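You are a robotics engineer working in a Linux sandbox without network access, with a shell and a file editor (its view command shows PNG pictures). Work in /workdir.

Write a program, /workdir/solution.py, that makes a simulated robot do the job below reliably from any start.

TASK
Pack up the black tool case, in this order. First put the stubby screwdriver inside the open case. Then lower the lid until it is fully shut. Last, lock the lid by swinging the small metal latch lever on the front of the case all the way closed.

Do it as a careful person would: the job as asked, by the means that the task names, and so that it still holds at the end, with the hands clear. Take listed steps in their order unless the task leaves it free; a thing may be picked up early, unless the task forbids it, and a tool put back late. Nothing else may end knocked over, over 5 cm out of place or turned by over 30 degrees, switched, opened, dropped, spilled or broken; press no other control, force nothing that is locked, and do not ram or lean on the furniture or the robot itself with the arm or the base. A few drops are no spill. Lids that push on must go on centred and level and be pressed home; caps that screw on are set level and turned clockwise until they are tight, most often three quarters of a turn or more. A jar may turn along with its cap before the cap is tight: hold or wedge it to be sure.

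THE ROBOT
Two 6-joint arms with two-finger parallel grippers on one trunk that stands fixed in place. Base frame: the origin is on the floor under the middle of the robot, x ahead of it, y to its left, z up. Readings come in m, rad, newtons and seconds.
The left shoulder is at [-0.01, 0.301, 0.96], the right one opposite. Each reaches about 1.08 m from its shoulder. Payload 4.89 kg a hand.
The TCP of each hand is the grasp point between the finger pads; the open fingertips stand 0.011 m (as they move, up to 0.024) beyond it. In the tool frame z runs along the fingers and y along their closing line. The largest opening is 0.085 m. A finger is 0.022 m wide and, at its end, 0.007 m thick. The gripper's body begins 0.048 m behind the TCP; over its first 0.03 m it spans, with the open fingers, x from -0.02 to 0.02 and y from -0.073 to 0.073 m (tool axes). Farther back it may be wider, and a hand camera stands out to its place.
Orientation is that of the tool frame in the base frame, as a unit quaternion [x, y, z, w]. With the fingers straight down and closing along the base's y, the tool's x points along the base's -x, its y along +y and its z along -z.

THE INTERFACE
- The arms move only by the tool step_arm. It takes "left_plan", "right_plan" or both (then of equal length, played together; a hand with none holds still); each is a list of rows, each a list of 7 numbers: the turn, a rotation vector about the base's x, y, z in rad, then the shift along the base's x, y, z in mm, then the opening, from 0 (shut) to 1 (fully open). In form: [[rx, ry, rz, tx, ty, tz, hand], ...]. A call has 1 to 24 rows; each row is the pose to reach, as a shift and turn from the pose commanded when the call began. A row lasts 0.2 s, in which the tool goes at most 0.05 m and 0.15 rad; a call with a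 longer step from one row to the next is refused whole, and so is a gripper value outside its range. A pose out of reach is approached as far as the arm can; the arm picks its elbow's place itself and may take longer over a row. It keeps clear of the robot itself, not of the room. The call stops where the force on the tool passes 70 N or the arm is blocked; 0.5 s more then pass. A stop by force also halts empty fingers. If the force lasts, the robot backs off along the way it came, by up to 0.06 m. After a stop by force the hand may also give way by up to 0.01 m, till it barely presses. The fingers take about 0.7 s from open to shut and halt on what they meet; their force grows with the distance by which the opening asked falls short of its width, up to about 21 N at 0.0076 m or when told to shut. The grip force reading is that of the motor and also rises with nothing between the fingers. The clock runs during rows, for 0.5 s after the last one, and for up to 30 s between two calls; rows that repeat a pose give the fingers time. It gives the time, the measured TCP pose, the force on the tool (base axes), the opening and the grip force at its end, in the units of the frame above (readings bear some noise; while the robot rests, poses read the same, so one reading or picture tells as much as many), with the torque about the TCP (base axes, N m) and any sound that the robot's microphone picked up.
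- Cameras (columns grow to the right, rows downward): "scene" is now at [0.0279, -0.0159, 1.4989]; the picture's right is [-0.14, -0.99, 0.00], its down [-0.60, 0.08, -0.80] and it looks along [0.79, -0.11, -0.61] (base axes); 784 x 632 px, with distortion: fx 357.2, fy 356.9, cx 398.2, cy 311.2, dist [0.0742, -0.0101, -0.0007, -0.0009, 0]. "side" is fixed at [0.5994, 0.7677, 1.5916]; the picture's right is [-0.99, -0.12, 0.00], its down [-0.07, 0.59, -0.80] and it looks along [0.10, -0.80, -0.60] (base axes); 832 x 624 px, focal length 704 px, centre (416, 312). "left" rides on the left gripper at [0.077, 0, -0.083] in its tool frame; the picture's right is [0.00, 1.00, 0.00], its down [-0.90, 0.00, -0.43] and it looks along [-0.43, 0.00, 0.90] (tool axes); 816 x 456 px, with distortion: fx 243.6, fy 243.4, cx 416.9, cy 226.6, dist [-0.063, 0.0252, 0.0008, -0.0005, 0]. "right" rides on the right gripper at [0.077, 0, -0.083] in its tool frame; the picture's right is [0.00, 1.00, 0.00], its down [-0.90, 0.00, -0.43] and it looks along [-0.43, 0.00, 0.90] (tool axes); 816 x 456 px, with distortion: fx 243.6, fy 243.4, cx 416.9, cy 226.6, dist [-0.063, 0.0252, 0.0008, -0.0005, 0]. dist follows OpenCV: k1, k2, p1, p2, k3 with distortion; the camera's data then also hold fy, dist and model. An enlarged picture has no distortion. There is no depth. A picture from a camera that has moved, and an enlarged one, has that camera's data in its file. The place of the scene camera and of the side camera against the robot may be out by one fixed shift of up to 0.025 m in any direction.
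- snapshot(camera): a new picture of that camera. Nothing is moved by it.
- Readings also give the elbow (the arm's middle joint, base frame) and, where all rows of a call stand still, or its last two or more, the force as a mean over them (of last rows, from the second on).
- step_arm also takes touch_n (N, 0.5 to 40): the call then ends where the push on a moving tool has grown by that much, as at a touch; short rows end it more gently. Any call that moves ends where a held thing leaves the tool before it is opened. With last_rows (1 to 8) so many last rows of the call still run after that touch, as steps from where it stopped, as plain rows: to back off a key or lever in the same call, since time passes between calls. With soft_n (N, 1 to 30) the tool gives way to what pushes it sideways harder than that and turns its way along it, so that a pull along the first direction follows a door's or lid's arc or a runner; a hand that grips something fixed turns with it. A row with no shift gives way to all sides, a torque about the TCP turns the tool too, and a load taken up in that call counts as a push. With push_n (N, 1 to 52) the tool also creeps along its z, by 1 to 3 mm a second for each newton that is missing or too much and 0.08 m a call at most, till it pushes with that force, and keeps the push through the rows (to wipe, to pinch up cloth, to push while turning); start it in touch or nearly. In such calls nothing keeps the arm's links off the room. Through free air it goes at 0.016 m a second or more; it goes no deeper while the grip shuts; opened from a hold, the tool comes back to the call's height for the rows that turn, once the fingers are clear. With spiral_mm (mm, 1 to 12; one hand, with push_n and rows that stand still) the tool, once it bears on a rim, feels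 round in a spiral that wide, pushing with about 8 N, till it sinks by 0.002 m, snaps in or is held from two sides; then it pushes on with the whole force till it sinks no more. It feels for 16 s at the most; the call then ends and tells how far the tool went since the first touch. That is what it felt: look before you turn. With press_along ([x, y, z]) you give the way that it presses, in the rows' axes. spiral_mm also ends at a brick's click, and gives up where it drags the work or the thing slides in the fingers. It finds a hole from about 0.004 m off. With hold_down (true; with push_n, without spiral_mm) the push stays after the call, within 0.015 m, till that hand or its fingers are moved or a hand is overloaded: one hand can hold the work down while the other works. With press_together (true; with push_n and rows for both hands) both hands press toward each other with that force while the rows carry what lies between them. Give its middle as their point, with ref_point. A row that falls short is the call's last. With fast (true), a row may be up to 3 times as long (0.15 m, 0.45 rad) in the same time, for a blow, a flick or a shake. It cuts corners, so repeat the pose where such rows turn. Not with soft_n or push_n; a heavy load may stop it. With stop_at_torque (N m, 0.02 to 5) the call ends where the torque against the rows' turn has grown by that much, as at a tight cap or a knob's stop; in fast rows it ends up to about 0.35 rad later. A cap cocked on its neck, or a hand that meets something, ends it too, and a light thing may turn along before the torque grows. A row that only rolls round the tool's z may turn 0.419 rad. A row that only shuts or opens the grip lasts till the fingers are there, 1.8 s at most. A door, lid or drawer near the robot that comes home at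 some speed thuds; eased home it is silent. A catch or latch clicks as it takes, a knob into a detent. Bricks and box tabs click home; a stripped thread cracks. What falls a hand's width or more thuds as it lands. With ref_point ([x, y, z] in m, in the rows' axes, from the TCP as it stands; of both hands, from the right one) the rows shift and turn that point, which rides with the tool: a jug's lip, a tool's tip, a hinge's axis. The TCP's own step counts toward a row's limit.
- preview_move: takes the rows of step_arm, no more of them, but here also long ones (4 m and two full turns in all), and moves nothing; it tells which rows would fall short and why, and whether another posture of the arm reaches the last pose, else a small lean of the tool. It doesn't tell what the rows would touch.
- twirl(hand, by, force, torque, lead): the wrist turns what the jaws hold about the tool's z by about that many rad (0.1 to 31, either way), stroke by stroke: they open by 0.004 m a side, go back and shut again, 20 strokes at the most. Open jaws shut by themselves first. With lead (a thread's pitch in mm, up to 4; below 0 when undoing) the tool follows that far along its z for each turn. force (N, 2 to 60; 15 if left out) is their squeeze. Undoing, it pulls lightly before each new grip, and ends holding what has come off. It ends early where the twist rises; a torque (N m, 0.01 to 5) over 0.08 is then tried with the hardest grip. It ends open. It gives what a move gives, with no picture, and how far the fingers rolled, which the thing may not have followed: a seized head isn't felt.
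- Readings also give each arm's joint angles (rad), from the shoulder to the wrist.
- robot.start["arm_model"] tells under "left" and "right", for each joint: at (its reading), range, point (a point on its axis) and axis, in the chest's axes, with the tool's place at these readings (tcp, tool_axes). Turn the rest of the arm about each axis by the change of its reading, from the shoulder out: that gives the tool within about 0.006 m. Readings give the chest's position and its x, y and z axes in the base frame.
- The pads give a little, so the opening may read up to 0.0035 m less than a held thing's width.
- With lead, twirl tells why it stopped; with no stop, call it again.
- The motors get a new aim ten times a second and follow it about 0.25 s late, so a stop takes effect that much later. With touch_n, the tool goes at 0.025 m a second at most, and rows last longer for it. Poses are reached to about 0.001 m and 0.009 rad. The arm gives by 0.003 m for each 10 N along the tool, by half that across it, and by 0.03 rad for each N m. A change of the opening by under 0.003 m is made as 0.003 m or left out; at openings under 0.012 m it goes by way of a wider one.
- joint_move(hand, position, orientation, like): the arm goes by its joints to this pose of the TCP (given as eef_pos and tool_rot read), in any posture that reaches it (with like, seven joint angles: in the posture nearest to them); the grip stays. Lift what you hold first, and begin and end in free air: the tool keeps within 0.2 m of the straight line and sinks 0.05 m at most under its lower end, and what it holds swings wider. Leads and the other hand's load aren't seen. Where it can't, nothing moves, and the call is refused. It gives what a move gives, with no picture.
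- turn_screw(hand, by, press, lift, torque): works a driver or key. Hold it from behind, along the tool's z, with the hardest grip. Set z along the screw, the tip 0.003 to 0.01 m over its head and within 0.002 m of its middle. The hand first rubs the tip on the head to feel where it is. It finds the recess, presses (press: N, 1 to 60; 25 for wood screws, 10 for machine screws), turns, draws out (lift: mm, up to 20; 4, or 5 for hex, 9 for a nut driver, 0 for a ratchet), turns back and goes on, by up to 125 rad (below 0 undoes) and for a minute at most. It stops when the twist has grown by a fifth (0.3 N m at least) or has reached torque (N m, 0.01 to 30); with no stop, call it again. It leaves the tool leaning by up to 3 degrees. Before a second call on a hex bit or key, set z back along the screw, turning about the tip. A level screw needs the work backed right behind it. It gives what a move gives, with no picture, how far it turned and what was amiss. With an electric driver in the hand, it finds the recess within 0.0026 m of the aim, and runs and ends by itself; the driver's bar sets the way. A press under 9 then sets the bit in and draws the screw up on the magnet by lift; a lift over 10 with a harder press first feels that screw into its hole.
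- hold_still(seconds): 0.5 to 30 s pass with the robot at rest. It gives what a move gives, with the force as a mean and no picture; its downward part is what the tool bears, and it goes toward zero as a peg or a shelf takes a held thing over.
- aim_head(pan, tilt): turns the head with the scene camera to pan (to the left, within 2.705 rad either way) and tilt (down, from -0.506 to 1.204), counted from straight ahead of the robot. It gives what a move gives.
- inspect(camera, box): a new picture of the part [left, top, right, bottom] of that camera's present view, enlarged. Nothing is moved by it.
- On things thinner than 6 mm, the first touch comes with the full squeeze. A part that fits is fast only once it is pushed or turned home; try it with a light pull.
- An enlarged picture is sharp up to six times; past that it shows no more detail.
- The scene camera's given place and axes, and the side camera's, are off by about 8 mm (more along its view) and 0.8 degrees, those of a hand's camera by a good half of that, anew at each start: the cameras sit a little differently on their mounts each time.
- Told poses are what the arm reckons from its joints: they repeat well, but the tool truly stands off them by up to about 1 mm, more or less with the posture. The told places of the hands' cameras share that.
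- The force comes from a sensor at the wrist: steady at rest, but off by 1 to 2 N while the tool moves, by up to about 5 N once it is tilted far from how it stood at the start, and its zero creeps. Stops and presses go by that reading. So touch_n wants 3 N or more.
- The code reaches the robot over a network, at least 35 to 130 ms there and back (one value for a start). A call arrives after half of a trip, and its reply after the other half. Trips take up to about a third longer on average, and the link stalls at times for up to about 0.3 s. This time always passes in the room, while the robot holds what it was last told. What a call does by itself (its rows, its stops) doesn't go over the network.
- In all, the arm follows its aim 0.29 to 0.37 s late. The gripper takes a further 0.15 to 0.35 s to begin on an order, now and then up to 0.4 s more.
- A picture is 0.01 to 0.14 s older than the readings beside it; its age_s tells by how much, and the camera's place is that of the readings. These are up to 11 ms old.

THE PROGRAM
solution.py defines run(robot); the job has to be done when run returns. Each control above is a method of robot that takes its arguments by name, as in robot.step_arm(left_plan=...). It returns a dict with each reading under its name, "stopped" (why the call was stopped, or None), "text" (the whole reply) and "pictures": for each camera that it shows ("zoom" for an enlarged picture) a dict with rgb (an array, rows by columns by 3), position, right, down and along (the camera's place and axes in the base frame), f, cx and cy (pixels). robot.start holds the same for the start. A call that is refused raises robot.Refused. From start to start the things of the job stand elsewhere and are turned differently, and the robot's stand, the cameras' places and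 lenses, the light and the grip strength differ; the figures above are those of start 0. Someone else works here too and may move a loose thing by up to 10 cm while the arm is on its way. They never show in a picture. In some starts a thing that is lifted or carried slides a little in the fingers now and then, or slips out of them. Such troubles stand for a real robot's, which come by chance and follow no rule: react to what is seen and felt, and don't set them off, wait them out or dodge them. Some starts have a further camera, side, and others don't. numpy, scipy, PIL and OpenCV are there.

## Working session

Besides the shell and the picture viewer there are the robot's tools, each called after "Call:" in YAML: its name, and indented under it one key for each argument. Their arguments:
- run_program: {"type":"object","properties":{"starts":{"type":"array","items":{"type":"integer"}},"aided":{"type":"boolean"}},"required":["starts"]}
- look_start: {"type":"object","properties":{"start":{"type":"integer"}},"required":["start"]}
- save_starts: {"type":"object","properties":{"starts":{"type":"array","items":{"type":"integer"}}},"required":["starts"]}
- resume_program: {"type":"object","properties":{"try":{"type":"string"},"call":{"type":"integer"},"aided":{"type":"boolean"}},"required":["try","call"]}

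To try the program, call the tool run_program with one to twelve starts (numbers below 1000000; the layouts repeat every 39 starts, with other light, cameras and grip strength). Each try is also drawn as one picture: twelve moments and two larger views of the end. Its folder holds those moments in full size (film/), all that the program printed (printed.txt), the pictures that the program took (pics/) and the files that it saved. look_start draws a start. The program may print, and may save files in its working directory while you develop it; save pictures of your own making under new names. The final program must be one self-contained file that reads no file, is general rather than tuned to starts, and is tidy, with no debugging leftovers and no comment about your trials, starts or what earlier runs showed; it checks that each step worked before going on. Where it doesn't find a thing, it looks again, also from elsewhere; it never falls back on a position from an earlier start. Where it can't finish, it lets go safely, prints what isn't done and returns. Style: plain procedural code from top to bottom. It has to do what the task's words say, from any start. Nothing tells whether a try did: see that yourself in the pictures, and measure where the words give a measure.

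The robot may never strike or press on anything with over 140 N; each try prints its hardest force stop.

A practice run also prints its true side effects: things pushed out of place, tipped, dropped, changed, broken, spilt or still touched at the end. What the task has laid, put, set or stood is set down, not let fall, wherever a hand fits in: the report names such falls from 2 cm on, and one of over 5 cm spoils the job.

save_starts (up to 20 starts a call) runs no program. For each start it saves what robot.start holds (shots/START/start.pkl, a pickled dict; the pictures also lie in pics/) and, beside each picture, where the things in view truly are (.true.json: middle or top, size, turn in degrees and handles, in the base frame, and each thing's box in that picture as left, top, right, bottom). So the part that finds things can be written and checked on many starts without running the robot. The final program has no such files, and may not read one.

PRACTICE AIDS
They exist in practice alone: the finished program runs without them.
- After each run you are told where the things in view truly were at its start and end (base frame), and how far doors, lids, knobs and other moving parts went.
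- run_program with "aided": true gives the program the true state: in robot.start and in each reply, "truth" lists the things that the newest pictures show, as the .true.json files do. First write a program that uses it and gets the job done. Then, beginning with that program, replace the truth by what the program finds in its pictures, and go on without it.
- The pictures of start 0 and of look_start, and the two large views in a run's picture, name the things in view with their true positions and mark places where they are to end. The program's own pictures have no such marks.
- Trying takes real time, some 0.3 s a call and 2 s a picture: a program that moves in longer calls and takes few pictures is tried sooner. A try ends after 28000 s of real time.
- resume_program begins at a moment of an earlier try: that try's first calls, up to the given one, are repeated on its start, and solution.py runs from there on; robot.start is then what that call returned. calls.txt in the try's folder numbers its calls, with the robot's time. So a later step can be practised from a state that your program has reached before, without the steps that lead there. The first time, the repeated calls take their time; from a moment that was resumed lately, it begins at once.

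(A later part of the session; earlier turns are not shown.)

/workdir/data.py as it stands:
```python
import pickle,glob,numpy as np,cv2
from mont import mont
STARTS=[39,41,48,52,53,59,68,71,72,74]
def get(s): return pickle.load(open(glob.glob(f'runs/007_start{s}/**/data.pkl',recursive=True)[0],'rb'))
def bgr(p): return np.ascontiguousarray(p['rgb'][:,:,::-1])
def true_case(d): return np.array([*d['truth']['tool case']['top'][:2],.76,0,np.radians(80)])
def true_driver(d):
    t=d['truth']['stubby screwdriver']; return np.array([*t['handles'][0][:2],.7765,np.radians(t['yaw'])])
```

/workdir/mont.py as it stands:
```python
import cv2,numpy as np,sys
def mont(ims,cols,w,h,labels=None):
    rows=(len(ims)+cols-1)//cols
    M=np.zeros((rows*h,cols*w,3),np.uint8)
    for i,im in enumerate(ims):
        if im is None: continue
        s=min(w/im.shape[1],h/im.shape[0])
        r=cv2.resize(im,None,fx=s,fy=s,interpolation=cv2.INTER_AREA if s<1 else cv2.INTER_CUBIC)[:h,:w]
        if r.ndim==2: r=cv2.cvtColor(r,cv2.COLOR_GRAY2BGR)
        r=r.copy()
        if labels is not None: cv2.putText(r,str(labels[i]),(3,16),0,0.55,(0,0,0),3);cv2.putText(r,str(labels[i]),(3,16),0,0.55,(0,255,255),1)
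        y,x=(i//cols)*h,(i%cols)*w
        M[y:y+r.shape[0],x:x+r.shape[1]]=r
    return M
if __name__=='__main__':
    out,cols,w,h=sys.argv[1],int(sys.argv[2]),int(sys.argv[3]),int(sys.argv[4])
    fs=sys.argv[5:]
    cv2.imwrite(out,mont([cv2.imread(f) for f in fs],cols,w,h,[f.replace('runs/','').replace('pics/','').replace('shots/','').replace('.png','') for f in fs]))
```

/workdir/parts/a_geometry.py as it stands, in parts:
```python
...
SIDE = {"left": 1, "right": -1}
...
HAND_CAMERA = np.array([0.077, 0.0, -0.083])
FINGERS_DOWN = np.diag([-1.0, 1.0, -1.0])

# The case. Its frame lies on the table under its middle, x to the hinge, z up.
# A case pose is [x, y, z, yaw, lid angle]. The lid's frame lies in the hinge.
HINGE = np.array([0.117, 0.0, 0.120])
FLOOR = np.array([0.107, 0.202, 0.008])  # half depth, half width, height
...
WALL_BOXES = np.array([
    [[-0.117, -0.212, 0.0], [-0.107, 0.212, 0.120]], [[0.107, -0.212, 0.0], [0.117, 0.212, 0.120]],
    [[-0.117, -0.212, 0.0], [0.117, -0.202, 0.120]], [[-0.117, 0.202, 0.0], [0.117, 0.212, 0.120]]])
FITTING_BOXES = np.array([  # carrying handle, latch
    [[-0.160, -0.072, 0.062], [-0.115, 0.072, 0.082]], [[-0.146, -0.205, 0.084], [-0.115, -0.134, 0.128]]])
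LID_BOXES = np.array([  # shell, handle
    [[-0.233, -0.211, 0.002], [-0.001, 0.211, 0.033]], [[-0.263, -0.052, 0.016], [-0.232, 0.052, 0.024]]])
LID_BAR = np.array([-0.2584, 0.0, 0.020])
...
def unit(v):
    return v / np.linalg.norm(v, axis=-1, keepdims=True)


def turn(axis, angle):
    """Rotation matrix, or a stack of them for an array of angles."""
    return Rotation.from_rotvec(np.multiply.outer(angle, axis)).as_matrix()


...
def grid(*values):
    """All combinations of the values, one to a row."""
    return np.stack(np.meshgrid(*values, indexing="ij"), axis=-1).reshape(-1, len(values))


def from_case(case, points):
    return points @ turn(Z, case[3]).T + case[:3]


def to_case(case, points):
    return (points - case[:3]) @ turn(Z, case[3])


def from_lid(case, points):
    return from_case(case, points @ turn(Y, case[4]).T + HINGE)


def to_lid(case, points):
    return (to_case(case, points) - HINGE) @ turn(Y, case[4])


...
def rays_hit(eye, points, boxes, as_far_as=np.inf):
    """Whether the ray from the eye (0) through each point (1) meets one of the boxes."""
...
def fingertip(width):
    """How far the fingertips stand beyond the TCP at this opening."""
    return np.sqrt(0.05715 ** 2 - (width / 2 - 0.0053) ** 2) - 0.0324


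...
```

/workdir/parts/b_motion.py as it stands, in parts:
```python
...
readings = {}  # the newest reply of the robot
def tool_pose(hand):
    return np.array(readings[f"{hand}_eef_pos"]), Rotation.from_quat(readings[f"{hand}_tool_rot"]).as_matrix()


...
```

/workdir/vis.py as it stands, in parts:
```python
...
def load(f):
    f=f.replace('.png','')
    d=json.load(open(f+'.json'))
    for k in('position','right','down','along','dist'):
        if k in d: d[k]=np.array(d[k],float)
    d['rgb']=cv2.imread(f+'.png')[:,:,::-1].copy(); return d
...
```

View /workdir/v/a.png

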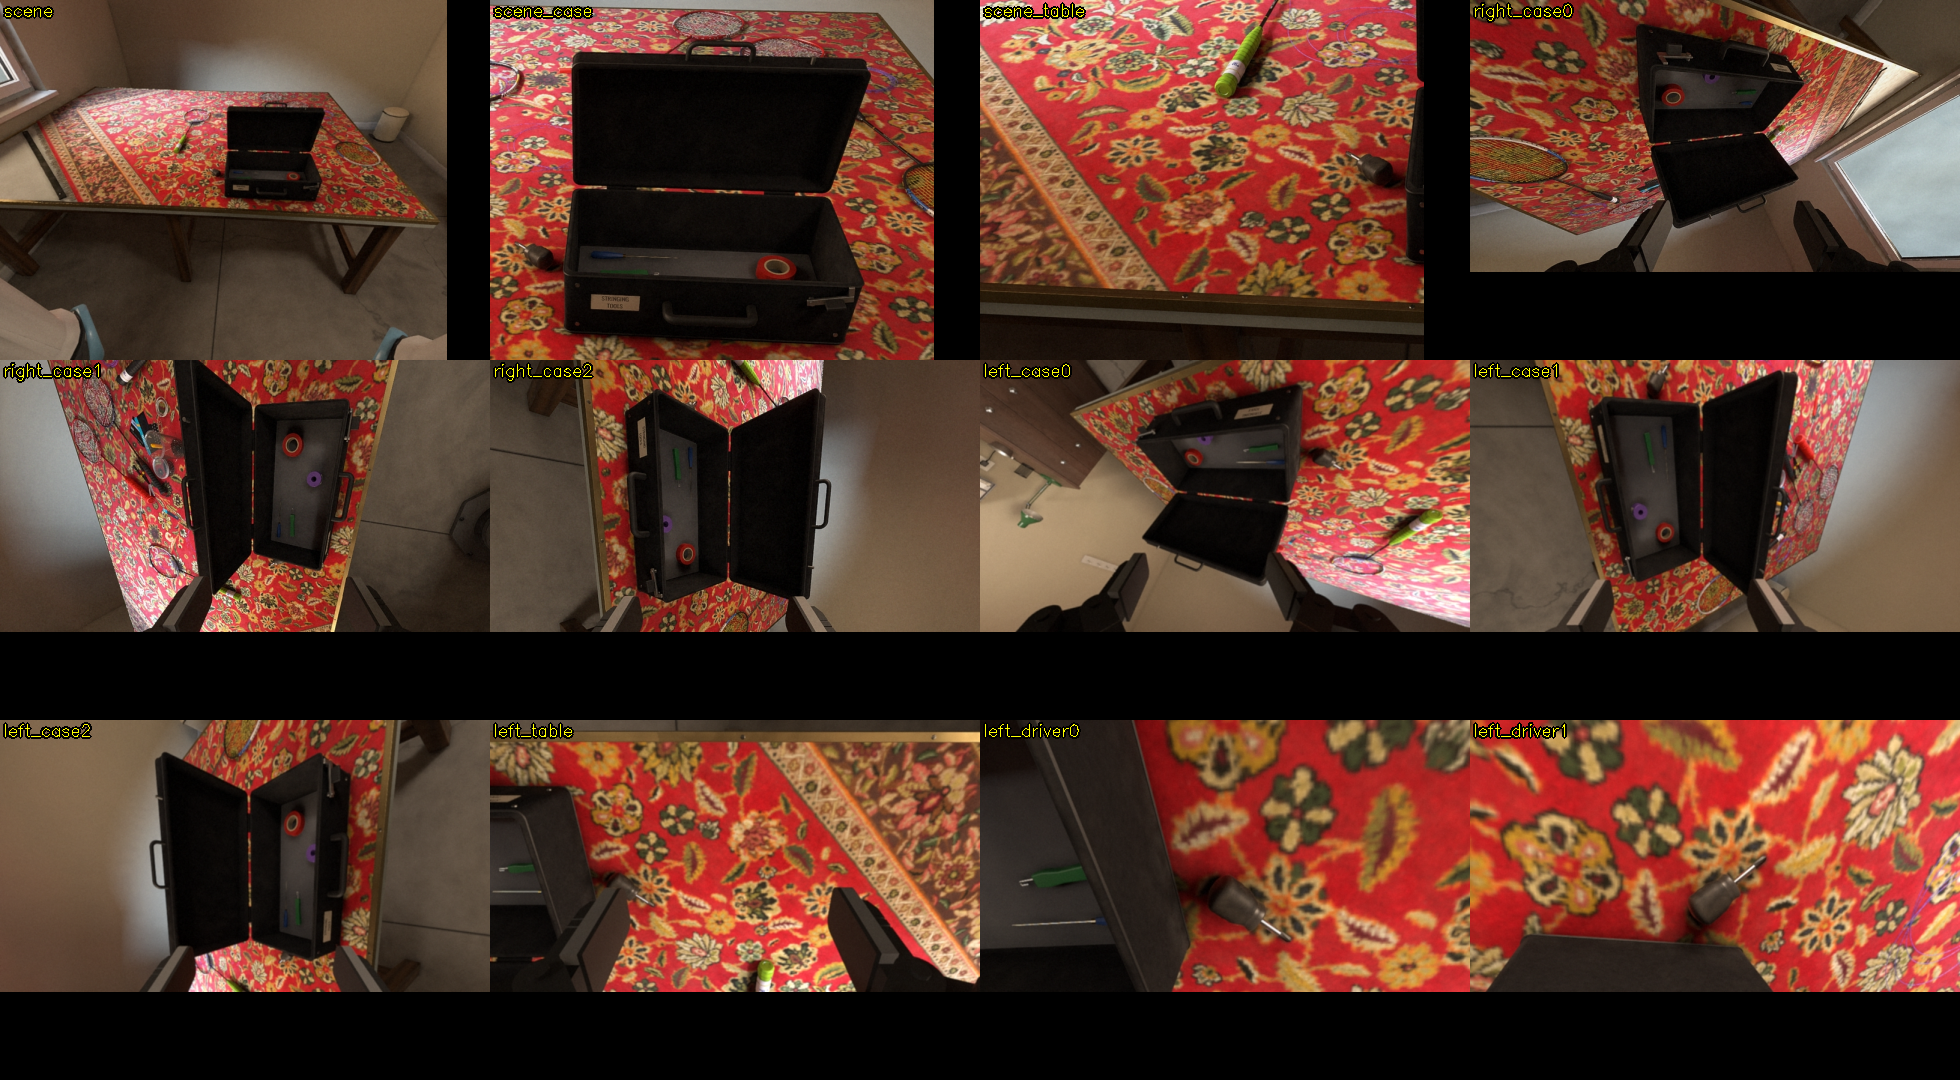

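View /workdir/v/b.png

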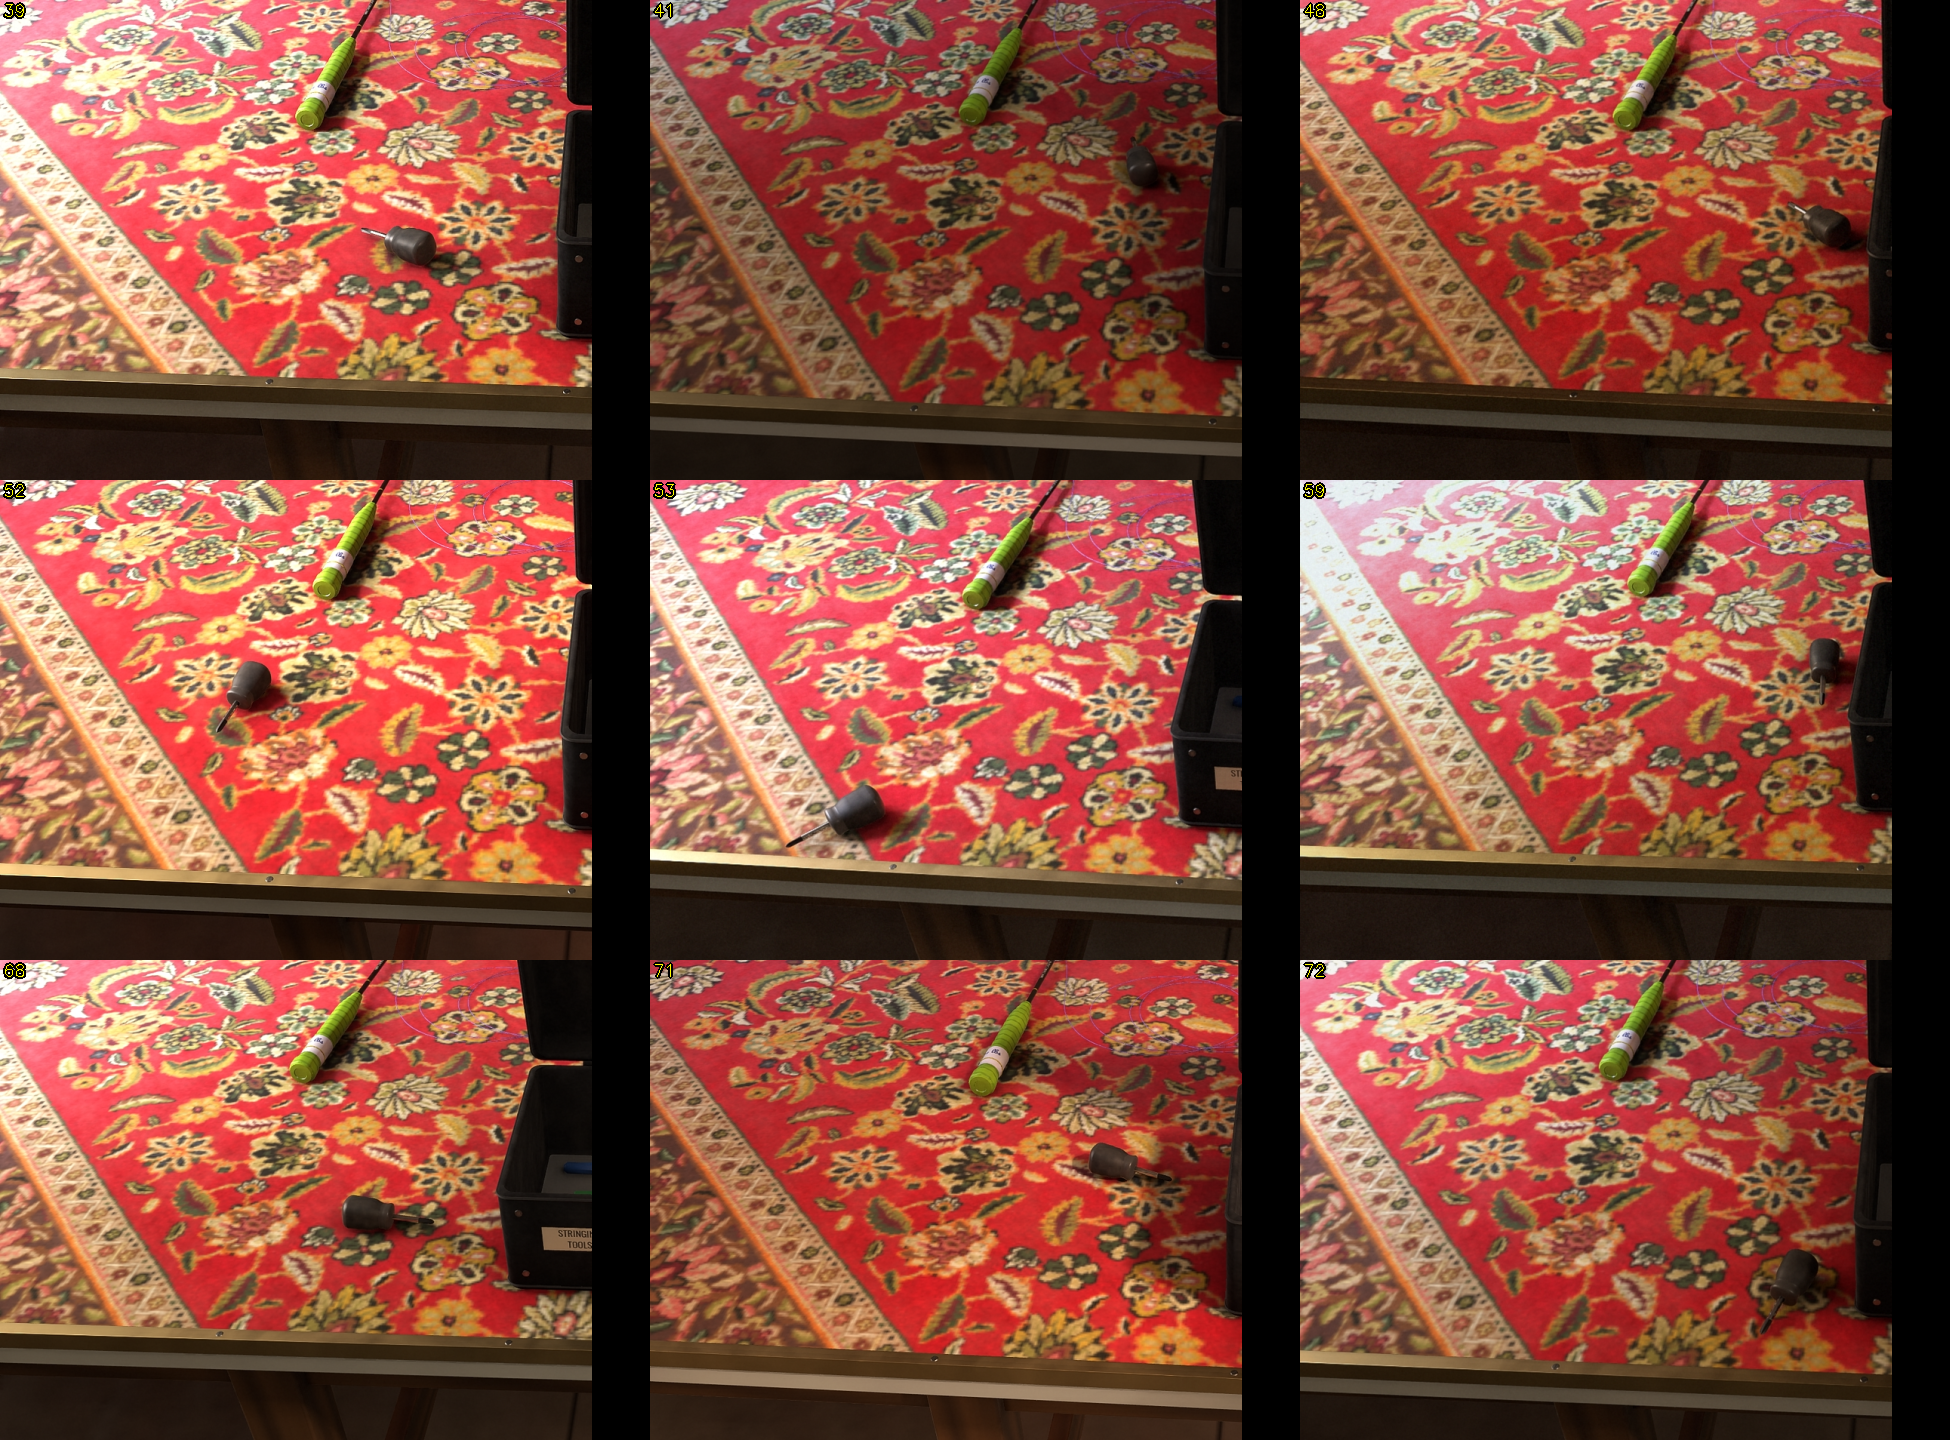

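```bash
cd /workdir; cat > parts/c_pictures.py <<'E'
# ---------------------------------------------------------------- pictures

mount_errors = {}  # per camera: how it is shifted and turned on its mount, in its own axes


def camera_pose(picture, error=None):
    """The camera's place and axes, corrected for how it sits on its mount."""
    error = mount_errors[picture["camera"]] if error is None else error
    axes = np.column_stack([picture["right"], picture["down"], picture["along"]])
    return picture["position"] + axes @ error[:3], axes @ Rotation.from_rotvec(error[3:]).as_matrix()


def project(picture, points, error=None):
    eye, axes = camera_pose(picture, error)
    local = (points - eye) @ axes
    flat = local[..., :2] / np.maximum(local[..., 2:], 1e-3)
    k1, k2 = picture.get("dist", (0, 0))[:2]
    square = np.minimum(np.sum(flat ** 2, axis=-1, keepdims=True), 4.0)
    return flat * (1 + k1 * square + k2 * square ** 2) * picture["f"] + [picture["cx"] - 0.5, picture["cy"] - 0.5]


def sample(image, pixels):
    return ndimage.map_coordinates(image, [pixels[..., 1], pixels[..., 0]], order=1, mode="nearest")


def brightness(picture):
    return cv2.GaussianBlur(picture["rgb"].astype(np.float32), (0, 0), 0.7).max(axis=2)


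def in_view(picture, points):
    """Whether points lie in the picture and, for a hand camera, not behind its own fingers."""
    pixels = project(picture, points)
    seen = np.all((pixels > 2) & (pixels < np.array(picture["rgb"].shape[1::-1]) - 3), axis=-1)
    if picture["camera"] in SIDE:
        (p, R), half, tip = picture["tool"], picture["width"] / 2, fingertip(picture["width"])
        hand = np.array([[[-0.013, half - 0.003, -0.04], [0.014, half + 0.017, tip + 0.003]],
                         [[-0.013, -half - 0.017, -0.04], [0.014, -half + 0.003, tip + 0.003]],
                         [[-0.020, -0.080, -0.10], [0.021, 0.080, tip - 0.038]]])
        seen &= ~rays_hit((camera_pose(picture)[0] - p) @ R, (points - p) @ R, hand, as_far_as=1.0)
    return seen


def case_in_line(picture, case, points, as_far_as=np.inf, margin=0.0):
    """Whether the lines of sight to the points meet the case's walls, fittings or lid."""
    eye, grow = camera_pose(picture)[0], np.array([[-margin], [margin]])
    body = np.vstack([WALL_BOXES, FITTING_BOXES])
    return (rays_hit(to_case(case, eye), to_case(case, points), body + grow, as_far_as)
            | rays_hit(to_lid(case, eye), to_lid(case, points), LID_BOXES + grow, as_far_as))


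def look(robot, camera, points=None):
    """A picture from the camera, enlarged to show just the given points if there are any."""
    about = {"camera": camera}
    if camera in SIDE:
        about.update(tool=tool_pose(camera), width=readings[f"{camera}_gripper_width"])
    picture = {**robot.snapshot(camera=camera)["pictures"][camera], **about}
    if points is None:
        return picture
    pixels, size = project(picture, points), np.array(picture["rgb"].shape[1::-1])
    low = np.clip(pixels.min(axis=0), 0, size - 60)
    high = np.clip(pixels.max(axis=0), low + 60, size)
    return {**robot.inspect(camera=camera, box=[int(v) for v in (*low, *high)])["pictures"]["zoom"], **about}


E
cat > parts/d_case.py <<'E'
# ---------------------------------------------------------------- finding the case

def spot_case(picture):
    """A rough pose of the open case: where its shape covers dark pixels and has bright ones round it."""
    level = np.log(brightness(picture) + 10)
    dark, light = np.percentile(level, [1, 70])
    darkness = cv2.GaussianBlur(np.clip((light - level) / (light - dark), 0, 1) ** 2, (0, 0), 1.5)
    upright = np.array([0, 0, 0, 0, np.radians(85)])
    along = np.linspace(-0.19, 0.19, 5)
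    inside = np.vstack([grid([-0.115], along, [0.02, 0.10]), grid([0.11], along, [0.09]),
                        from_lid(upright, grid([-0.22, -0.13, -0.04], along, [0.0]))])
    outside = np.vstack([grid([-0.14], along, [0.0]), grid([-0.11, 0.0, 0.11], [-0.24, 0.24], [0.12]),
                         from_lid(upright, grid([-0.2, -0.1], [-0.24, 0.24], [0.0])),
                         from_lid(upright, grid([-0.26], [-0.19, -0.1, 0.1, 0.19], [0.033]))])
    places = grid(np.arange(0.5, 1.21, 0.02), np.arange(-0.6, 0.61, 0.02), np.arange(0.64, 0.93, 0.04))
    best_score, best = 0.45, None
    for yaw in np.radians(np.arange(-30, 31, 10)):
        inner, outer = (sample(darkness, project(picture, places[:, None] + points @ turn(Z, yaw).T)).mean(axis=1)
                        for points in (inside, outside))
        if (inner - outer).max() > best_score:
            best_score, best = (inner - outer).max(), np.r_[places[np.argmax(inner - outer)], yaw, upright[4]]
    return best


DIM = dict(hx=0.1145, hy=0.2095, z0=0.002, z1=0.1175, l0=0.0045, l1=0.031, cx=0.103, cy=0.198, cr=0.012, br=0.004, bx=0.1145, by=0.2095)


def case_edges(case):
    """Points along the case's rounded edges and the lid's bar: centres, directions and radii."""
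    D = DIM
    def rim(z, middle=0.0, hx=D['hx'], hy=D['hy']):
        return ([[middle + x, y, z, *Y, 0.002] for x in (-hx, hx) for y in np.linspace(-0.19, 0.19, 30)]
                + [[middle + x, y, z, *X, 0.002] for y in (-hy, hy) for x in np.linspace(-0.095, 0.095, 20)])
    corners = [[*point, *Z, D['cr']] for point in grid([-D['cx'], D['cx']], [-D['cy'], D['cy']], np.linspace(0.02, 0.1, 10))]
    bar = [[*(LID_BAR + y * Y), *Y, D['br']] for y in np.linspace(-0.03, 0.03, 10)]
    body = np.array(rim(D['z0'], 0, D['bx'], D['by']) + rim(D['z1']) + corners)
    lid = np.array(rim(D['l0'], -HINGE[0]) + rim(D['l1'], -HINGE[0]) + bar)
    centres = np.vstack([from_case(case, body[:, :3]), from_lid(case, lid[:, :3])])
    directions = np.vstack([body[:, 3:6], lid[:, 3:6] @ turn(Y, case[4]).T]) @ turn(Z, case[3]).T
    return centres, directions, np.r_[body[:, 6], lid[:, 6]]


def case_outline(eye, edges):
    """Both flanks of each edge as seen from the eye, and the outward direction there."""
    centres, directions, radii = edges
    outward = unit(np.cross(directions, centres - eye))
    outward = np.vstack([outward, -outward])
    return np.tile(centres, (2, 1)) + np.tile(radii, 2)[:, None] * outward, outward


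def measure_outline(picture, case, reach):
    """Find the step from black to background within reach (m) of the case's expected outline.

    Returns the numbers of the outline points found, their pixels, the normals there, and the share found.
    """
    edges = case_edges(case)
    points, outward = case_outline(camera_pose(picture)[0], edges)
    free = ~case_in_line(picture, case, points + 0.003 * outward)
    free &= ~case_in_line(picture, case, points + 0.012 * outward)
    numbers = np.flatnonzero(free & in_view(picture, points + 0.008 * outward) & in_view(picture, points))
    points, outward = points[numbers], outward[numbers]
    pixels = project(picture, points)
    tangents = unit(project(picture, points + 0.001 * np.tile(edges[1], (2, 1))[numbers]) - pixels)
    normals = project(picture, points + reach * outward) - pixels
    normals -= tangents * np.sum(normals * tangents, axis=1, keepdims=True)
    span, normals = np.linalg.norm(normals, axis=1, keepdims=True), unit(normals)
    steps = np.arange(-60, 60.1, 0.5)
    profile = sample(brightness(picture), pixels[:, None] + steps[:, None] * normals[:, None])
    inner = np.roll(ndimage.maximum_filter1d(profile, 5, axis=1), 6, axis=1)
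    outer = np.roll(ndimage.uniform_filter1d(profile, 3, axis=1), -4, axis=1)
    contrast = np.where(np.abs(steps) < np.clip(span, 3, 55), (outer + 12) / (inner + 12), 0)
    rows, peak = np.arange(len(numbers))[:, None], contrast.argmax(axis=1)[:, None]
    near = peak + np.arange(-4, 8)
    rise = np.maximum(np.gradient(profile, axis=1)[rows, near], 1e-3) ** 3
    found = pixels + normals * (np.sum(rise * steps[near], axis=1) / rise.sum(axis=1))[:, None]
    clear = contrast.max(axis=1) > 1.35
    return numbers[clear], found[clear], normals[clear], len(numbers)


def fit_case(pictures, case, calibrate=()):
    """Fit the case's pose to its outline in the pictures, and with it the mounts of the cameras named.

    Returns the pose and the share of the outline that the pictures bear out.
    """
    spread = {"scene": np.array([0.012] * 3 + [0.010] * 3)}
    spread["left"] = spread["right"] = np.array([0.003] * 3 + [0.005] * 3)

    def errors_of(values):
        return {camera: values[5 + 6 * i:11 + 6 * i] * spread[camera] for i, camera in enumerate(calibrate)}

    def misfits(values):
        edges, errors, distances = case_edges(values[:5]), errors_of(values), []
        for picture, (numbers, found, normals, _) in zip(pictures, measured):
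            error = errors.get(picture["camera"])
            points = case_outline(camera_pose(picture, error)[0], edges)[0][numbers]
            distances.append(np.sum((project(picture, points, error) - found) * normals, axis=1))
        return np.concatenate(distances)

    def residuals(values, tolerance):
        distances = misfits(values)
        return np.r_[WEIGHT * distances / np.sqrt(1 + (distances / tolerance) ** 2), values[5:]]

    values = np.concatenate([case] + [mount_errors[camera] / spread[camera] for camera in calibrate])
    for reach in (0.03, 0.02, 0.008, 0.004, 0.003):
        measured = [measure_outline(picture, values[:5], reach) for picture in pictures]
        if sum(len(m[0]) for m in measured) < 20:
            return case, 0.0
        values = least_squares(residuals, values, args=(400 * reach,), x_scale="jac", max_nfev=12).x
        mount_errors.update(errors_of(values))
    return values[:5], np.sum(np.abs(misfits(values)) < 1.5) / sum(m[3] for m in measured)

WEIGHT = 0.5

E
cat > build.sh <<'E'
cat parts/[a-z]_*.py > core.py
E
sh build.sh; cat > t2.py <<'E'
from core import *
import core,time
from data import *
np.set_printoptions(precision=1,suppress=True,linewidth=200)
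def err(c,t): return np.r_[(c-t)[:3]*1000,np.degrees((c-t)[3:])]
def draw(p,c):
    im=(255*(bgr(p)/255.)**.7).astype(np.uint8);n,f,nr,_=measure_outline(p,c,.003)
    px=project(p,case_outline(camera_pose(p)[0],case_edges(c))[0][n])
    for a,b in zip(px,f):
        cv2.line(im,tuple(int(v) for v in a),tuple(int(v) for v in a+15*(b-a)),(0,255,0),1); cv2.circle(im,tuple(int(round(v)) for v in a),1,(255,255,0),-1)
    return im
if __name__=='__main__':
  res={}
  for s in STARTS:
    d=get(s);t=true_case(d)
    for c in('scene','left','right'): mount_errors[c]=np.zeros(6)
    t0=time.time();c0=spot_case(d['scene_case'][0]);t1=time.time()
    c1,q1=fit_case([d['scene_case'][1]],c0)
    print(s,err(c0,t),err(c1,t),round(q1,2),round(t1-t0,1))
    for h in SIDE:
        t1=time.time()
        c2,q2=fit_case([d[f'{h}_case{i}'][1] for i in range(3)],c1,[h])
        print('   ',h,err(c2,t),round(q2,2),mount_errors[h]*1000,round(time.time()-t1,1))
    P=[d[f'{h}_case{i}'][1] for i in range(3) for h in SIDE]+[d['scene_case'][1]]
    c3,q3=fit_case(P,c2,['left','right','scene']);print('    all',err(c3,t),round(q3,2),mount_errors['scene']*1000)
    res[s]=(c3,dict(mount_errors))
    if s==48: cv2.imwrite('v/a.png',mont([draw(p,c3) for p in P[1:]],2,816,456))
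  pickle.dump(res,open('fits.pkl','wb'))
E
python3 t2.py
```

```text
39 [ 90. -10. -80.   0.   5.] [ 19.5   6.6 -20.9   0.3  -1. ] 0.82 1.2
    left [ 1.5 -0.1  2.3  0.1 -0.8] 0.97 [-3.4 -4.8  0.2  9.9 -4.  -0.6] 0.9
    right [ 2.8 -0.3  1.2  0.  -0.3] 0.92 [ 0.  -2.5  0.1  6.2 -2.4  4.7] 1.1
    all [ 2.4 -0.3  1.6  0.1 -0.6] 0.94 [ -6.7  -5.8 -26.1   0.8  11.3  -1.4]
41 [ 50. -10. -80.   0.   5.] [  4.    4.9 -28.2  -0.2  -0.4] 0.77 0.9
    left [ 2.5  0.   0.6  0.  -0.5] 0.96 [ 1.  -4.7 -1.2  6.1 -0.2 -4.8] 1.3
    right [ 2.4  0.2  1.2  0.6 -0.3] 0.87 [-1.1  0.2  1.   1.8 -6.7  2.1] 1.6
    all [ 2.2  0.1  1.2  0.2 -0.5] 0.91 [ -0.6 -12.5 -19.1   7.8   5.1  -7. ]
48 [ 20. -10. -40.   0.   5.] [-13.4  -8.3 -10.4  -0.9  -0.6] 0.81 1.7
    left [ 4.9  1.1 -1.8  0.2 -0.4] 0.93 [ 0.4  0.8 -2.2  0.4  4.  -0.1] 1.8
    right [ 1.   0.   0.3 -0.1 -0.5] 0.98 [ 0.7 -1.5 -0.8  0.8 -1.7 -0.6] 1.8
    all [ 4.1  0.9 -1.9  0.1 -0.5] 0.85 [  2.5 -14.    6.8   1.8  -9.7 -10.4]
52 [ 40. -10. -40.   0.   5.] [-4.3 -0.7 -5.7  0.2 -0.9] 0.79 1.1
    left [ 2.1  0.9  0.3 -0.  -0.3] 0.96 [-0.6 -0.9  0.3  4.   2.2 -5.7] 1.5
    right [ 1.2 -0.5 -0.7 -0.  -0.1] 0.89 [ 0.8  2.1 -1.6 -2.4 -4.6  1.8] 1.4
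    all [ 3.2  0.2 -1.3  0.  -0.4] 0.85 [  6.5 -10.6   0.   -1.5  -7.1   2.7]
53 [ 30.  10. -40.   0.   5.] [ -1.2   9.6 -19.1  -1.1  -0.4] 0.92 1.5
    left [ 1.  -0.5  0.2  0.2 -0.4] 0.97 [ 3.1  2.8 -0.9 -5.3  5.9  1.7] 1.5
    right [-0.1 -0.4 -0.3 -0.5 -0.4] 0.94 [-2.1 -0.6 -0.9 -1.5 -3.  -1.1] 1.7
    all [ 1.1 -0.3 -0.7 -0.2 -0.3] 0.93 [ 10.2 -12.   -9.9   2.4  -0.1 -11.3]
59 [ 50. -30. -40.   0.   5.] [  2.3 -17.1   4.    0.7  -0.9] 0.79 2.0
    left [-1.3  0.4  3.4  0.3 -0.5] 0.93 [ 1.7  2.2 -4.8 -0.6  5.9  5.6] 1.8
    right [ 1.7 -0.2 -0.6  0.2 -0.3] 0.93 [ 2.2 -0.5 -2.1  0.7 -0.6  2.9] 1.5
    all [ 1.1 -0.3  0.6  0.2 -0.5] 0.91 [-6.1 -6.1 -0.3 -7.8 -9.5  5. ]
68 [ 0. 20.  0.  0.  5.] [-2.8 18.2  5.5  0.6 -0.7] 0.93 1.9
    left [ 3.2 -0.4  1.6 -0.2 -0.4] 0.95 [-0.6 -4.6 -3.1  6.5  3.4 -3.6] 2.0
    right [ 6.   0.5 -4.2 -0.6 -0.3] 0.96 [ 1.5  1.5 -1.2  1.6 -0.3  0.4] 2.1
    all [ 3.9 -0.7 -1.3 -0.2 -0.1] 0.91 [ 0.3 -4.7  9.6 -4.5 16.9  7. ]
71 [ 20. -10. -40.   0.   5.] [ -4.  -12.6 -21.6  -0.9  -0.6] 0.8 1.9
    left [ 1.8 -1.2  2.4  0.3 -0.5] 0.95 [-2.7  0.5  6.2 -4.9 -6.5 -1.5] 2.0
    right [ 5.   0.8 -4.7 -0.3 -0.3] 0.93 [ 2.2  4.4 -4.1 -6.9 -3.4 -4.3] 1.9
    all [ 1.1 -0.7  1.8 -0.  -0.4] 0.9 [ -7.3 -14.6 -10.7   5.2  -3.5  -9.4]
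72 [ 20. -10. -40.   0.   5.] [-16.2   4.5  -4.9  -0.3  -0.5] 0.82 1.6
    left [ 2.2 -0.5  0.6 -0.1 -0.3] 0.96 [-0.  -1.3 -1.5  3.5  3.  -5. ] 1.6
    right [ 2.1 -1.7 -0.6 -0.1 -0.4] 0.96 [-1.1 -2.4 -2.8  2.6 -3.2  3.3] 1.5
    all [ 2.8 -1.3 -1.   0.  -0.3] 0.89 [  2.7 -12.7  12.9   1.6   4.   -4.8]
74 [ 60. -20. -40.   0.   5.] [  2.9 -11.8  15.6   0.3  -1.2] 0.67 1.5
    left [ 4.2  0.3  0.2  0.2 -0.4] 0.97 [-6.1  0.4  1.3 -0.6 -4.1 -0.5] 1.4
    right [ 0.9  1.2  1.2 -0.1 -0.4] 0.95 [ 0.9 -1.   1.8 -3.2  0.7  1.5] 1.5
    all [ 1.1  0.9  1.9  0.1 -0.3] 0.89 [  0.3   0.4   2.2 -10.2 -12.9   1.4]
```

View /workdir/v/a.png

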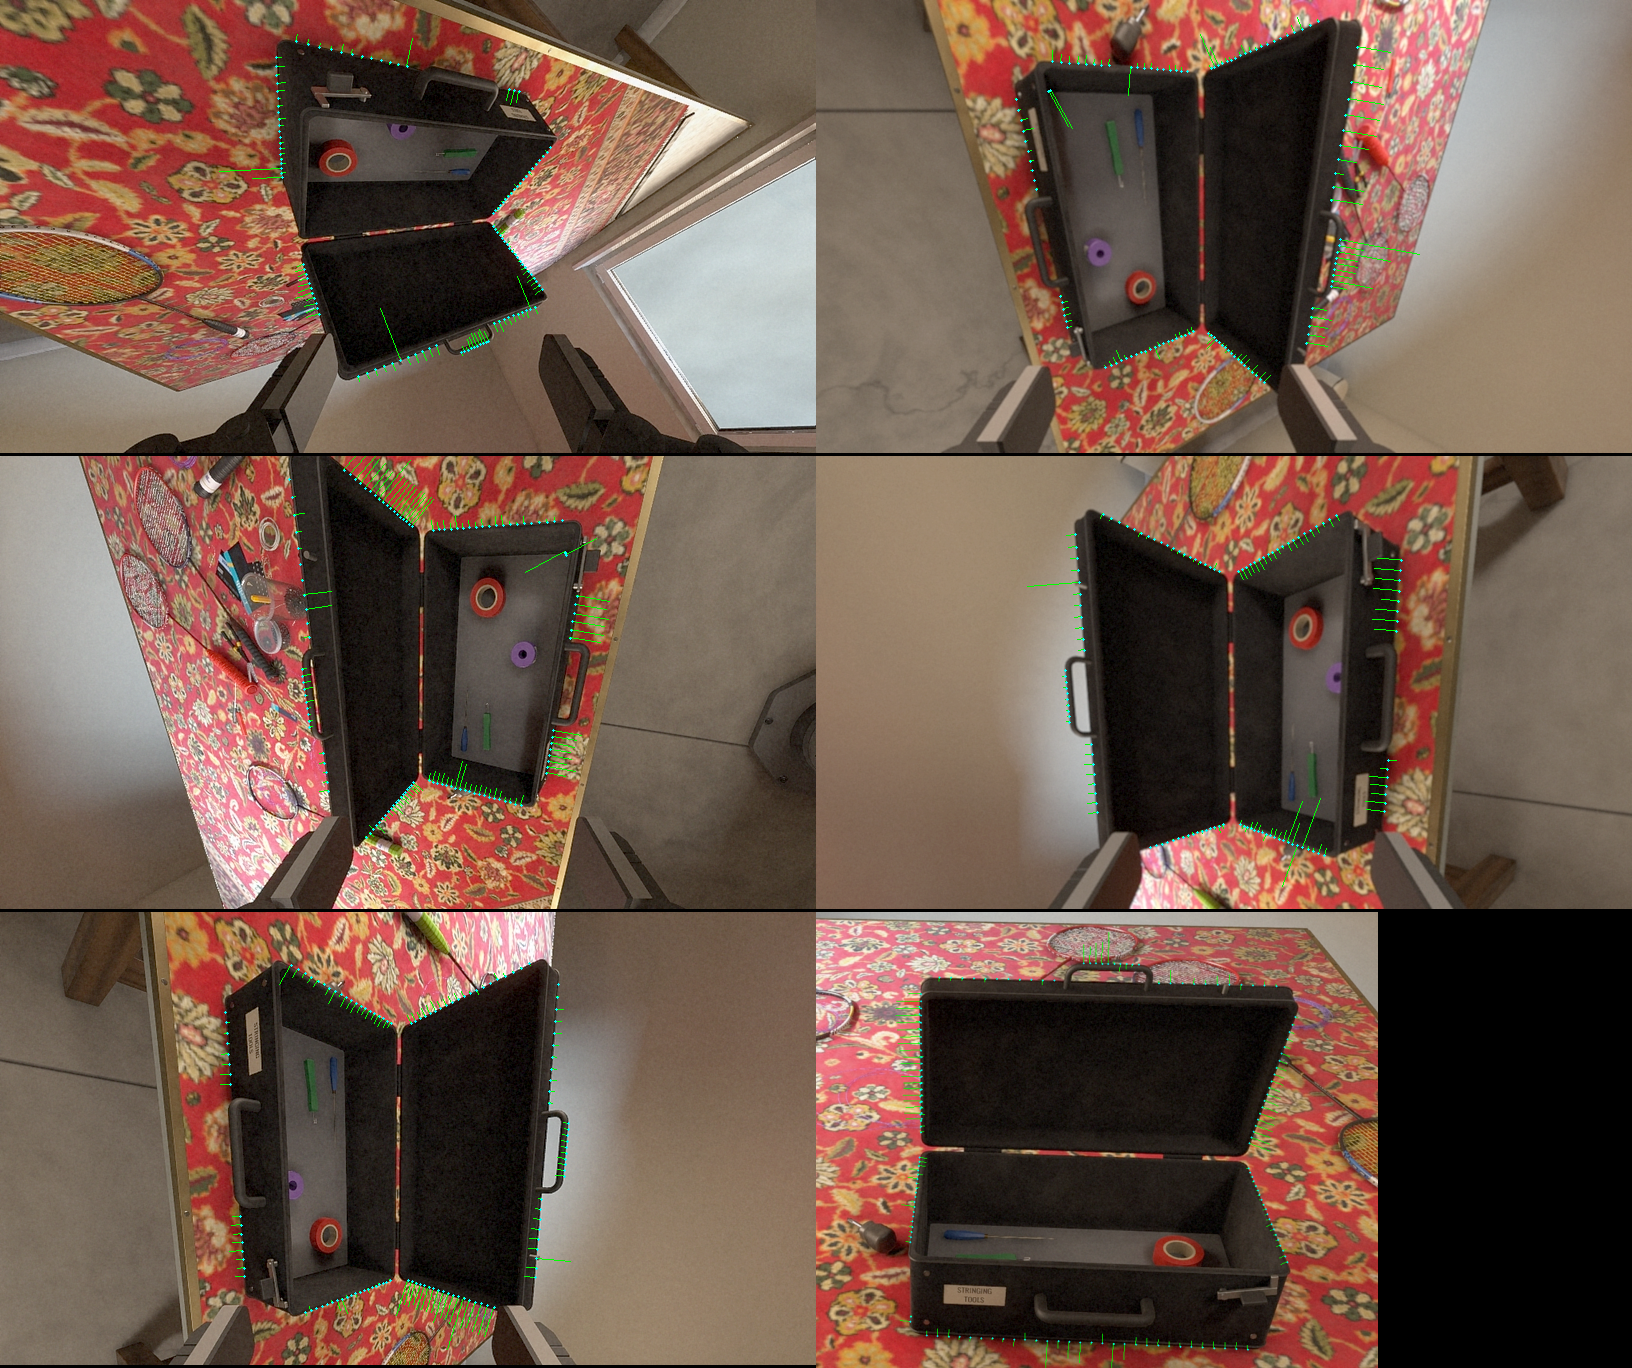

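```bash
cd /workdir; cat > t3.py <<'E'
from t2 import *
from scipy.sparse import lil_matrix
fits=pickle.load(open('fits.pkl','rb'))
V=[]
for s in STARTS:
    d=get(s);c,me=fits[s]; mount_errors.update(me)
    for k in [f'{h}_case{i}' for h in SIDE for i in range(3)]+['scene_case']:
        p=d[k][1]; c1,_=fit_case([p],c); V.append((s,k,p,true_case(d),measure_outline(p,c1,.003)))
keys=list(DIM); d0=np.array([DIM[k] for k in keys])
def res1(v,e,edges):
    s,k,p,t,(n,f,nr,_)=v
    pts=case_outline(camera_pose(p,e)[0],edges)[0][n]
    r=np.sum((project(p,pts,e)-f)*nr,1); return r/np.sqrt(1+(r/.7)**2)
def res(x):
    DIM.update(zip(keys,d0+x[:len(keys)]/1000)); E={}
    for v in V:
        if v[0] not in E: E[v[0]]=case_edges(v[3])
    out=[x[:len(keys)]*.5]
    for i,v in enumerate(V):
        e=x[len(keys)+6*i:len(keys)+6*i+6]
        out+= [res1(v,e/1000,E[v[0]]), e/(12 if v[1][0]=='s' else 3)]
    return np.concatenate(out)
N=len(keys);x0=np.zeros(N+6*len(V))
for i,v in enumerate(V): x0[N+6*i:N+6*i+6]=least_squares(lambda e:res1(v,e/1000,case_edges(v[3])),fits[v[0]][1][v[2]['camera']]*1000).x
S=lil_matrix((len(res(x0)),len(x0)));S[:,:N]=1;r=N
for i,v in enumerate(V):
    m=len(v[4][0])+6;S[r:r+m,N+6*i:N+6*i+6]=1;r+=m
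o=least_squares(res,x0,jac_sparsity=S,x_scale='jac',max_nfev=25,diff_step=None)
print(dict(zip(keys,np.round(d0+o.x[:N]/1000,4).tolist())),np.std(res(x0)),np.std(o.fun))
E=o.x[N:].reshape(10,7,6)
H=E[:,:6].reshape(20,3,6);print('mean',H.mean(0));print('within sd',(H-H.mean(1,keepdims=True)).std((0,1))*1.22,'between',H.mean(1).std(0));print('scene',E[:,6].mean(0),E[:,6].std(0))
print(H[4:6]);print(H[13])
E
time python3 t3.py
```

```text
{'hx': 0.1148, 'hy': 0.2088, 'z0': 0.0066, 'z1': 0.1177, 'l0': 0.0038, 'l1': 0.0312, 'cx': 0.1036, 'cy': 0.1973, 'cr': 0.0116, 'br': 0.0038, 'bx': 0.1136, 'by': 0.2085} 0.541273149194736 0.3566699063392666
mean [[-0.1 -1.  -0.3  0.7 -0.2 -0.3]
 [-0.4 -0.6  0.2  0.7 -0.7 -0.2]
 [ 0.2 -0.7 -0.5  1.  -0.1 -0.3]]
within sd [0.9 1.  0.7 1.  1.3 1. ] between [2.8 3.6 3.2 2.6 2.4 3.6]
scene [ 0.2 -6.   0.   4.  -0.3 -2. ] [ 7.9  4.6 10.8  7.3 11.   6.9]
[[[ 0.   1.1 -4.4  0.5 -1.6  1.3]
  [ 0.4  2.6 -3.1 -0.7  0.8  2.3]
  [ 1.6  1.1 -5.3  2.2  1.5  2.3]]

 [[ 0.4 -1.2  0.9  1.5  0.9 -2.1]
  [-0.7 -1.6  0.5  1.  -0.9 -1.9]
  [ 1.2 -2.3  0.8 -0.  -0.3 -2. ]]]
[[ 2.9  3.1 -4.6  1.   4.6 -3.2]
 [ 2.1  3.9 -5.3  1.7  3.3 -6. ]
 [ 2.1  2.5 -5.9  2.8  1.8 -4.4]]
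real	1m11.019s
user	1m9.991s
sys	0m0.429s
```

```bash
cd /workdir; python3 - <<'E'
s=open('parts/d_case.py').read()
a=s.index("DIM = dict"); b=s.index("    centres = np.vstack([from_case(case, body")
s=s[:a]+'''def case_edges(case):
    """Points along the case's rounded edges and the lid's bar: centres, directions and radii."""
    def rim(middle, z):
        return ([[middle + x, y, z, *Y, 0.002] for x in (-0.1145, 0.1145) for y in np.linspace(-0.19, 0.19, 30)]
                + [[middle + x, y, z, *X, 0.002] for y in (-0.2088, 0.2088) for x in np.linspace(-0.095, 0.095, 20)])

    corners = [[*point, *Z, 0.012] for point in grid([-0.103, 0.103], [-0.197, 0.197], np.linspace(0.02, 0.1, 10))]
    bar = [[*(LID_BAR + y * Y), *Y, 0.004] for y in np.linspace(-0.03, 0.03, 10)]
    body = np.array(rim(0, 0.007) + rim(0, 0.1177) + corners)
    lid = np.array(rim(-HINGE[0], 0.004) + rim(-HINGE[0], 0.0312) + bar)
'''+s[b:]
a=s.index("def fit_case")
s=s[:a]+'''def fit_case(pictures, case, calibrate=()):
    """Fit the case's pose to its outline in the pictures, and with it the mounts of the cameras named.

    Each picture may also be turned a little by the play in the joints.
    Returns the pose and the share of the outline that the pictures bear out.
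    """
    def mounts(values):
        return {camera: values[5 + 6 * i:11 + 6 * i] * MOUNT_SPREAD[camera] for i, camera in enumerate(calibrate)}

    def misfits(values):
        edges, errors, distances = case_edges(values[:5]), {**mount_errors, **mounts(values)}, []
        plays = values[5 + 6 * len(calibrate):].reshape(-1, 3) * JOINT_PLAY
        for picture, play, (numbers, found, normals, _) in zip(pictures, plays, measured):
            error = errors[picture["camera"]] + np.r_[0, 0, 0, play]
            points = case_outline(camera_pose(picture, error)[0], edges)[0][numbers]
            distances.append(np.sum((project(picture, points, error) - found) * normals, axis=1))
        return np.concatenate(distances)

    def residuals(values, tolerance):
        distances = misfits(values)
        return np.r_[WEIGHT * distances / np.hypot(1, distances / tolerance), values[5:]]

    values = np.concatenate([case, *(mount_errors[camera] / MOUNT_SPREAD[camera] for camera in calibrate),
                             np.zeros(3 * len(pictures))])
    for reach in (0.03, 0.02, 0.008, 0.004, 0.003):
        measured = [measure_outline(picture, values[:5], reach) for picture in pictures]
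        if sum(len(m[0]) for m in measured) < 20:
            return case, 0.0
        values = least_squares(residuals, values, args=(400 * reach,), x_scale="jac", max_nfev=12).x
        mount_errors.update(mounts(values))
    return values[:5], np.sum(np.abs(misfits(values)) < 1.5) / sum(m[3] for m in measured)

WEIGHT = 0.5

'''
open('parts/d_case.py','w').write(s)
s=open('parts/a_geometry.py').read()
s=s.replace("FINGERS_DOWN = np.diag([-1.0, 1.0, -1.0])\n","""FINGERS_DOWN = np.diag([-1.0, 1.0, -1.0])
MOUNT_SPREAD = {"scene": np.repeat([0.012, 0.010], 3),  # how far a camera may sit shifted (m) and turned (rad)
                "left": np.repeat([0.003, 0.004], 3), "right": np.repeat([0.003, 0.004], 3)}
JOINT_PLAY = 0.0015
""")
open('parts/a_geometry.py','w').write(s)
E
sh build.sh; cat > t4.py <<'E'
from t2 import *
import sys
for core.WEIGHT,core.JOINT_PLAY in eval(sys.argv[1]):
  E=[];A=[];B=[];res={}
  for s in STARTS:
    d=get(s);t=true_case(d)
    for c in('scene','left','right'): mount_errors[c]=np.zeros(6)
    c1=t+[.01,.01,-.01,0,0]
    for h in SIDE:
        c2,q2=fit_case([d[f'{h}_case{i}'][1] for i in range(3)],c1,[h])
        E.append(np.r_[err(c2,t),1000*(from_lid(c2,LID_BAR)-from_lid(t,LID_BAR)),q2*100])
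    P=[d[f'{h}_case{i}'][1] for i in range(3) for h in SIDE]+[d['scene_case'][1]]
    c3,q3=fit_case(P,c2,['left','right','scene']);A.append(np.r_[err(c3,t),1000*(from_lid(c3,LID_BAR)-from_lid(t,LID_BAR)),q3*100])
    res[s]=(c3,dict(mount_errors))
  print(core.WEIGHT,core.JOINT_PLAY)
  for M in(np.array(E),np.array(A)): print('  mean',M.mean(0),'sd',M.std(0),'max',np.abs(M).max(0))
  if core.WEIGHT==.5: pickle.dump(res,open('fits.pkl','wb'))
E
export OMP_NUM_THREADS=1 OPENBLAS_NUM_THREADS=1; python3 t4.py "[(.5,.0015),(.25,.0015)]" > o1 & python3 t4.py "[(1,.0015),(1,.003)]"; wait; cat o1
```

```text
1 0.0015
  mean [-0.2  0.1  0.4 -0.  -0.  -0.4  0.   0.4 95.3] sd [1.8 0.7 1.9 0.2 0.1 1.8 0.8 1.8 1.7] max [ 3.6  1.6  4.8  0.4  0.4  3.5  1.8  4.8 97.6]
  mean [ 0.  -0.1  0.1 -0.  -0.  -0.2 -0.1  0.1 94.4] sd [1.  0.7 1.  0.1 0.  0.9 0.7 1.  2.1] max [ 1.9  1.2  1.7  0.2  0.1  1.8  1.3  1.6 97.6]
1 0.003
  mean [-0.5  0.3  0.6 -0.  -0.  -0.6  0.2  0.6 95.3] sd [2.  0.8 2.3 0.2 0.1 2.1 0.9 2.3 1.8] max [ 4.3  1.5  5.9  0.4  0.3  4.5  1.5  5.9 97.8]
  mean [-0.5  0.1  0.6 -0.  -0.  -0.7  0.   0.6 94.4] sd [0.9 0.7 0.9 0.1 0.  1.  0.8 0.9 2.1] max [ 2.3  1.2  2.1  0.2  0.2  2.5  1.2  2.  97.8]
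0.5 0.0015
  mean [ 0.1  0.   0.1 -0.  -0.  -0.1  0.   0.1 95.3] sd [2.  0.7 2.2 0.2 0.2 2.1 0.8 2.2 1.7] max [ 4.5  1.8  5.9  0.5  0.4  4.5  1.8  5.9 97.6]
  mean [ 0.4 -0.1 -0.2 -0.  -0.1  0.1 -0.2 -0.2 94.5] sd [1.1 0.6 1.  0.1 0.1 1.  0.7 1.  2. ] max [ 2.7  1.3  1.8  0.2  0.2  2.3  1.4  1.8 97.6]
0.25 0.0015
  mean [ 0.1  0.   0.1 -0.  -0.1 -0.1 -0.   0.1 95. ] sd [2.3 0.8 2.6 0.3 0.2 2.3 0.8 2.6 2.1] max [ 5.   1.9  6.9  0.6  0.4  5.3  1.8  6.9 97.8]
  mean [ 0.4 -0.2 -0.1 -0.  -0.1  0.  -0.2 -0.2 93.1] sd [1.1 0.6 1.  0.2 0.1 1.1 0.7 1.  2.7] max [ 3.   1.3  1.4  0.4  0.2  2.5  1.4  1.4 96.4]
```

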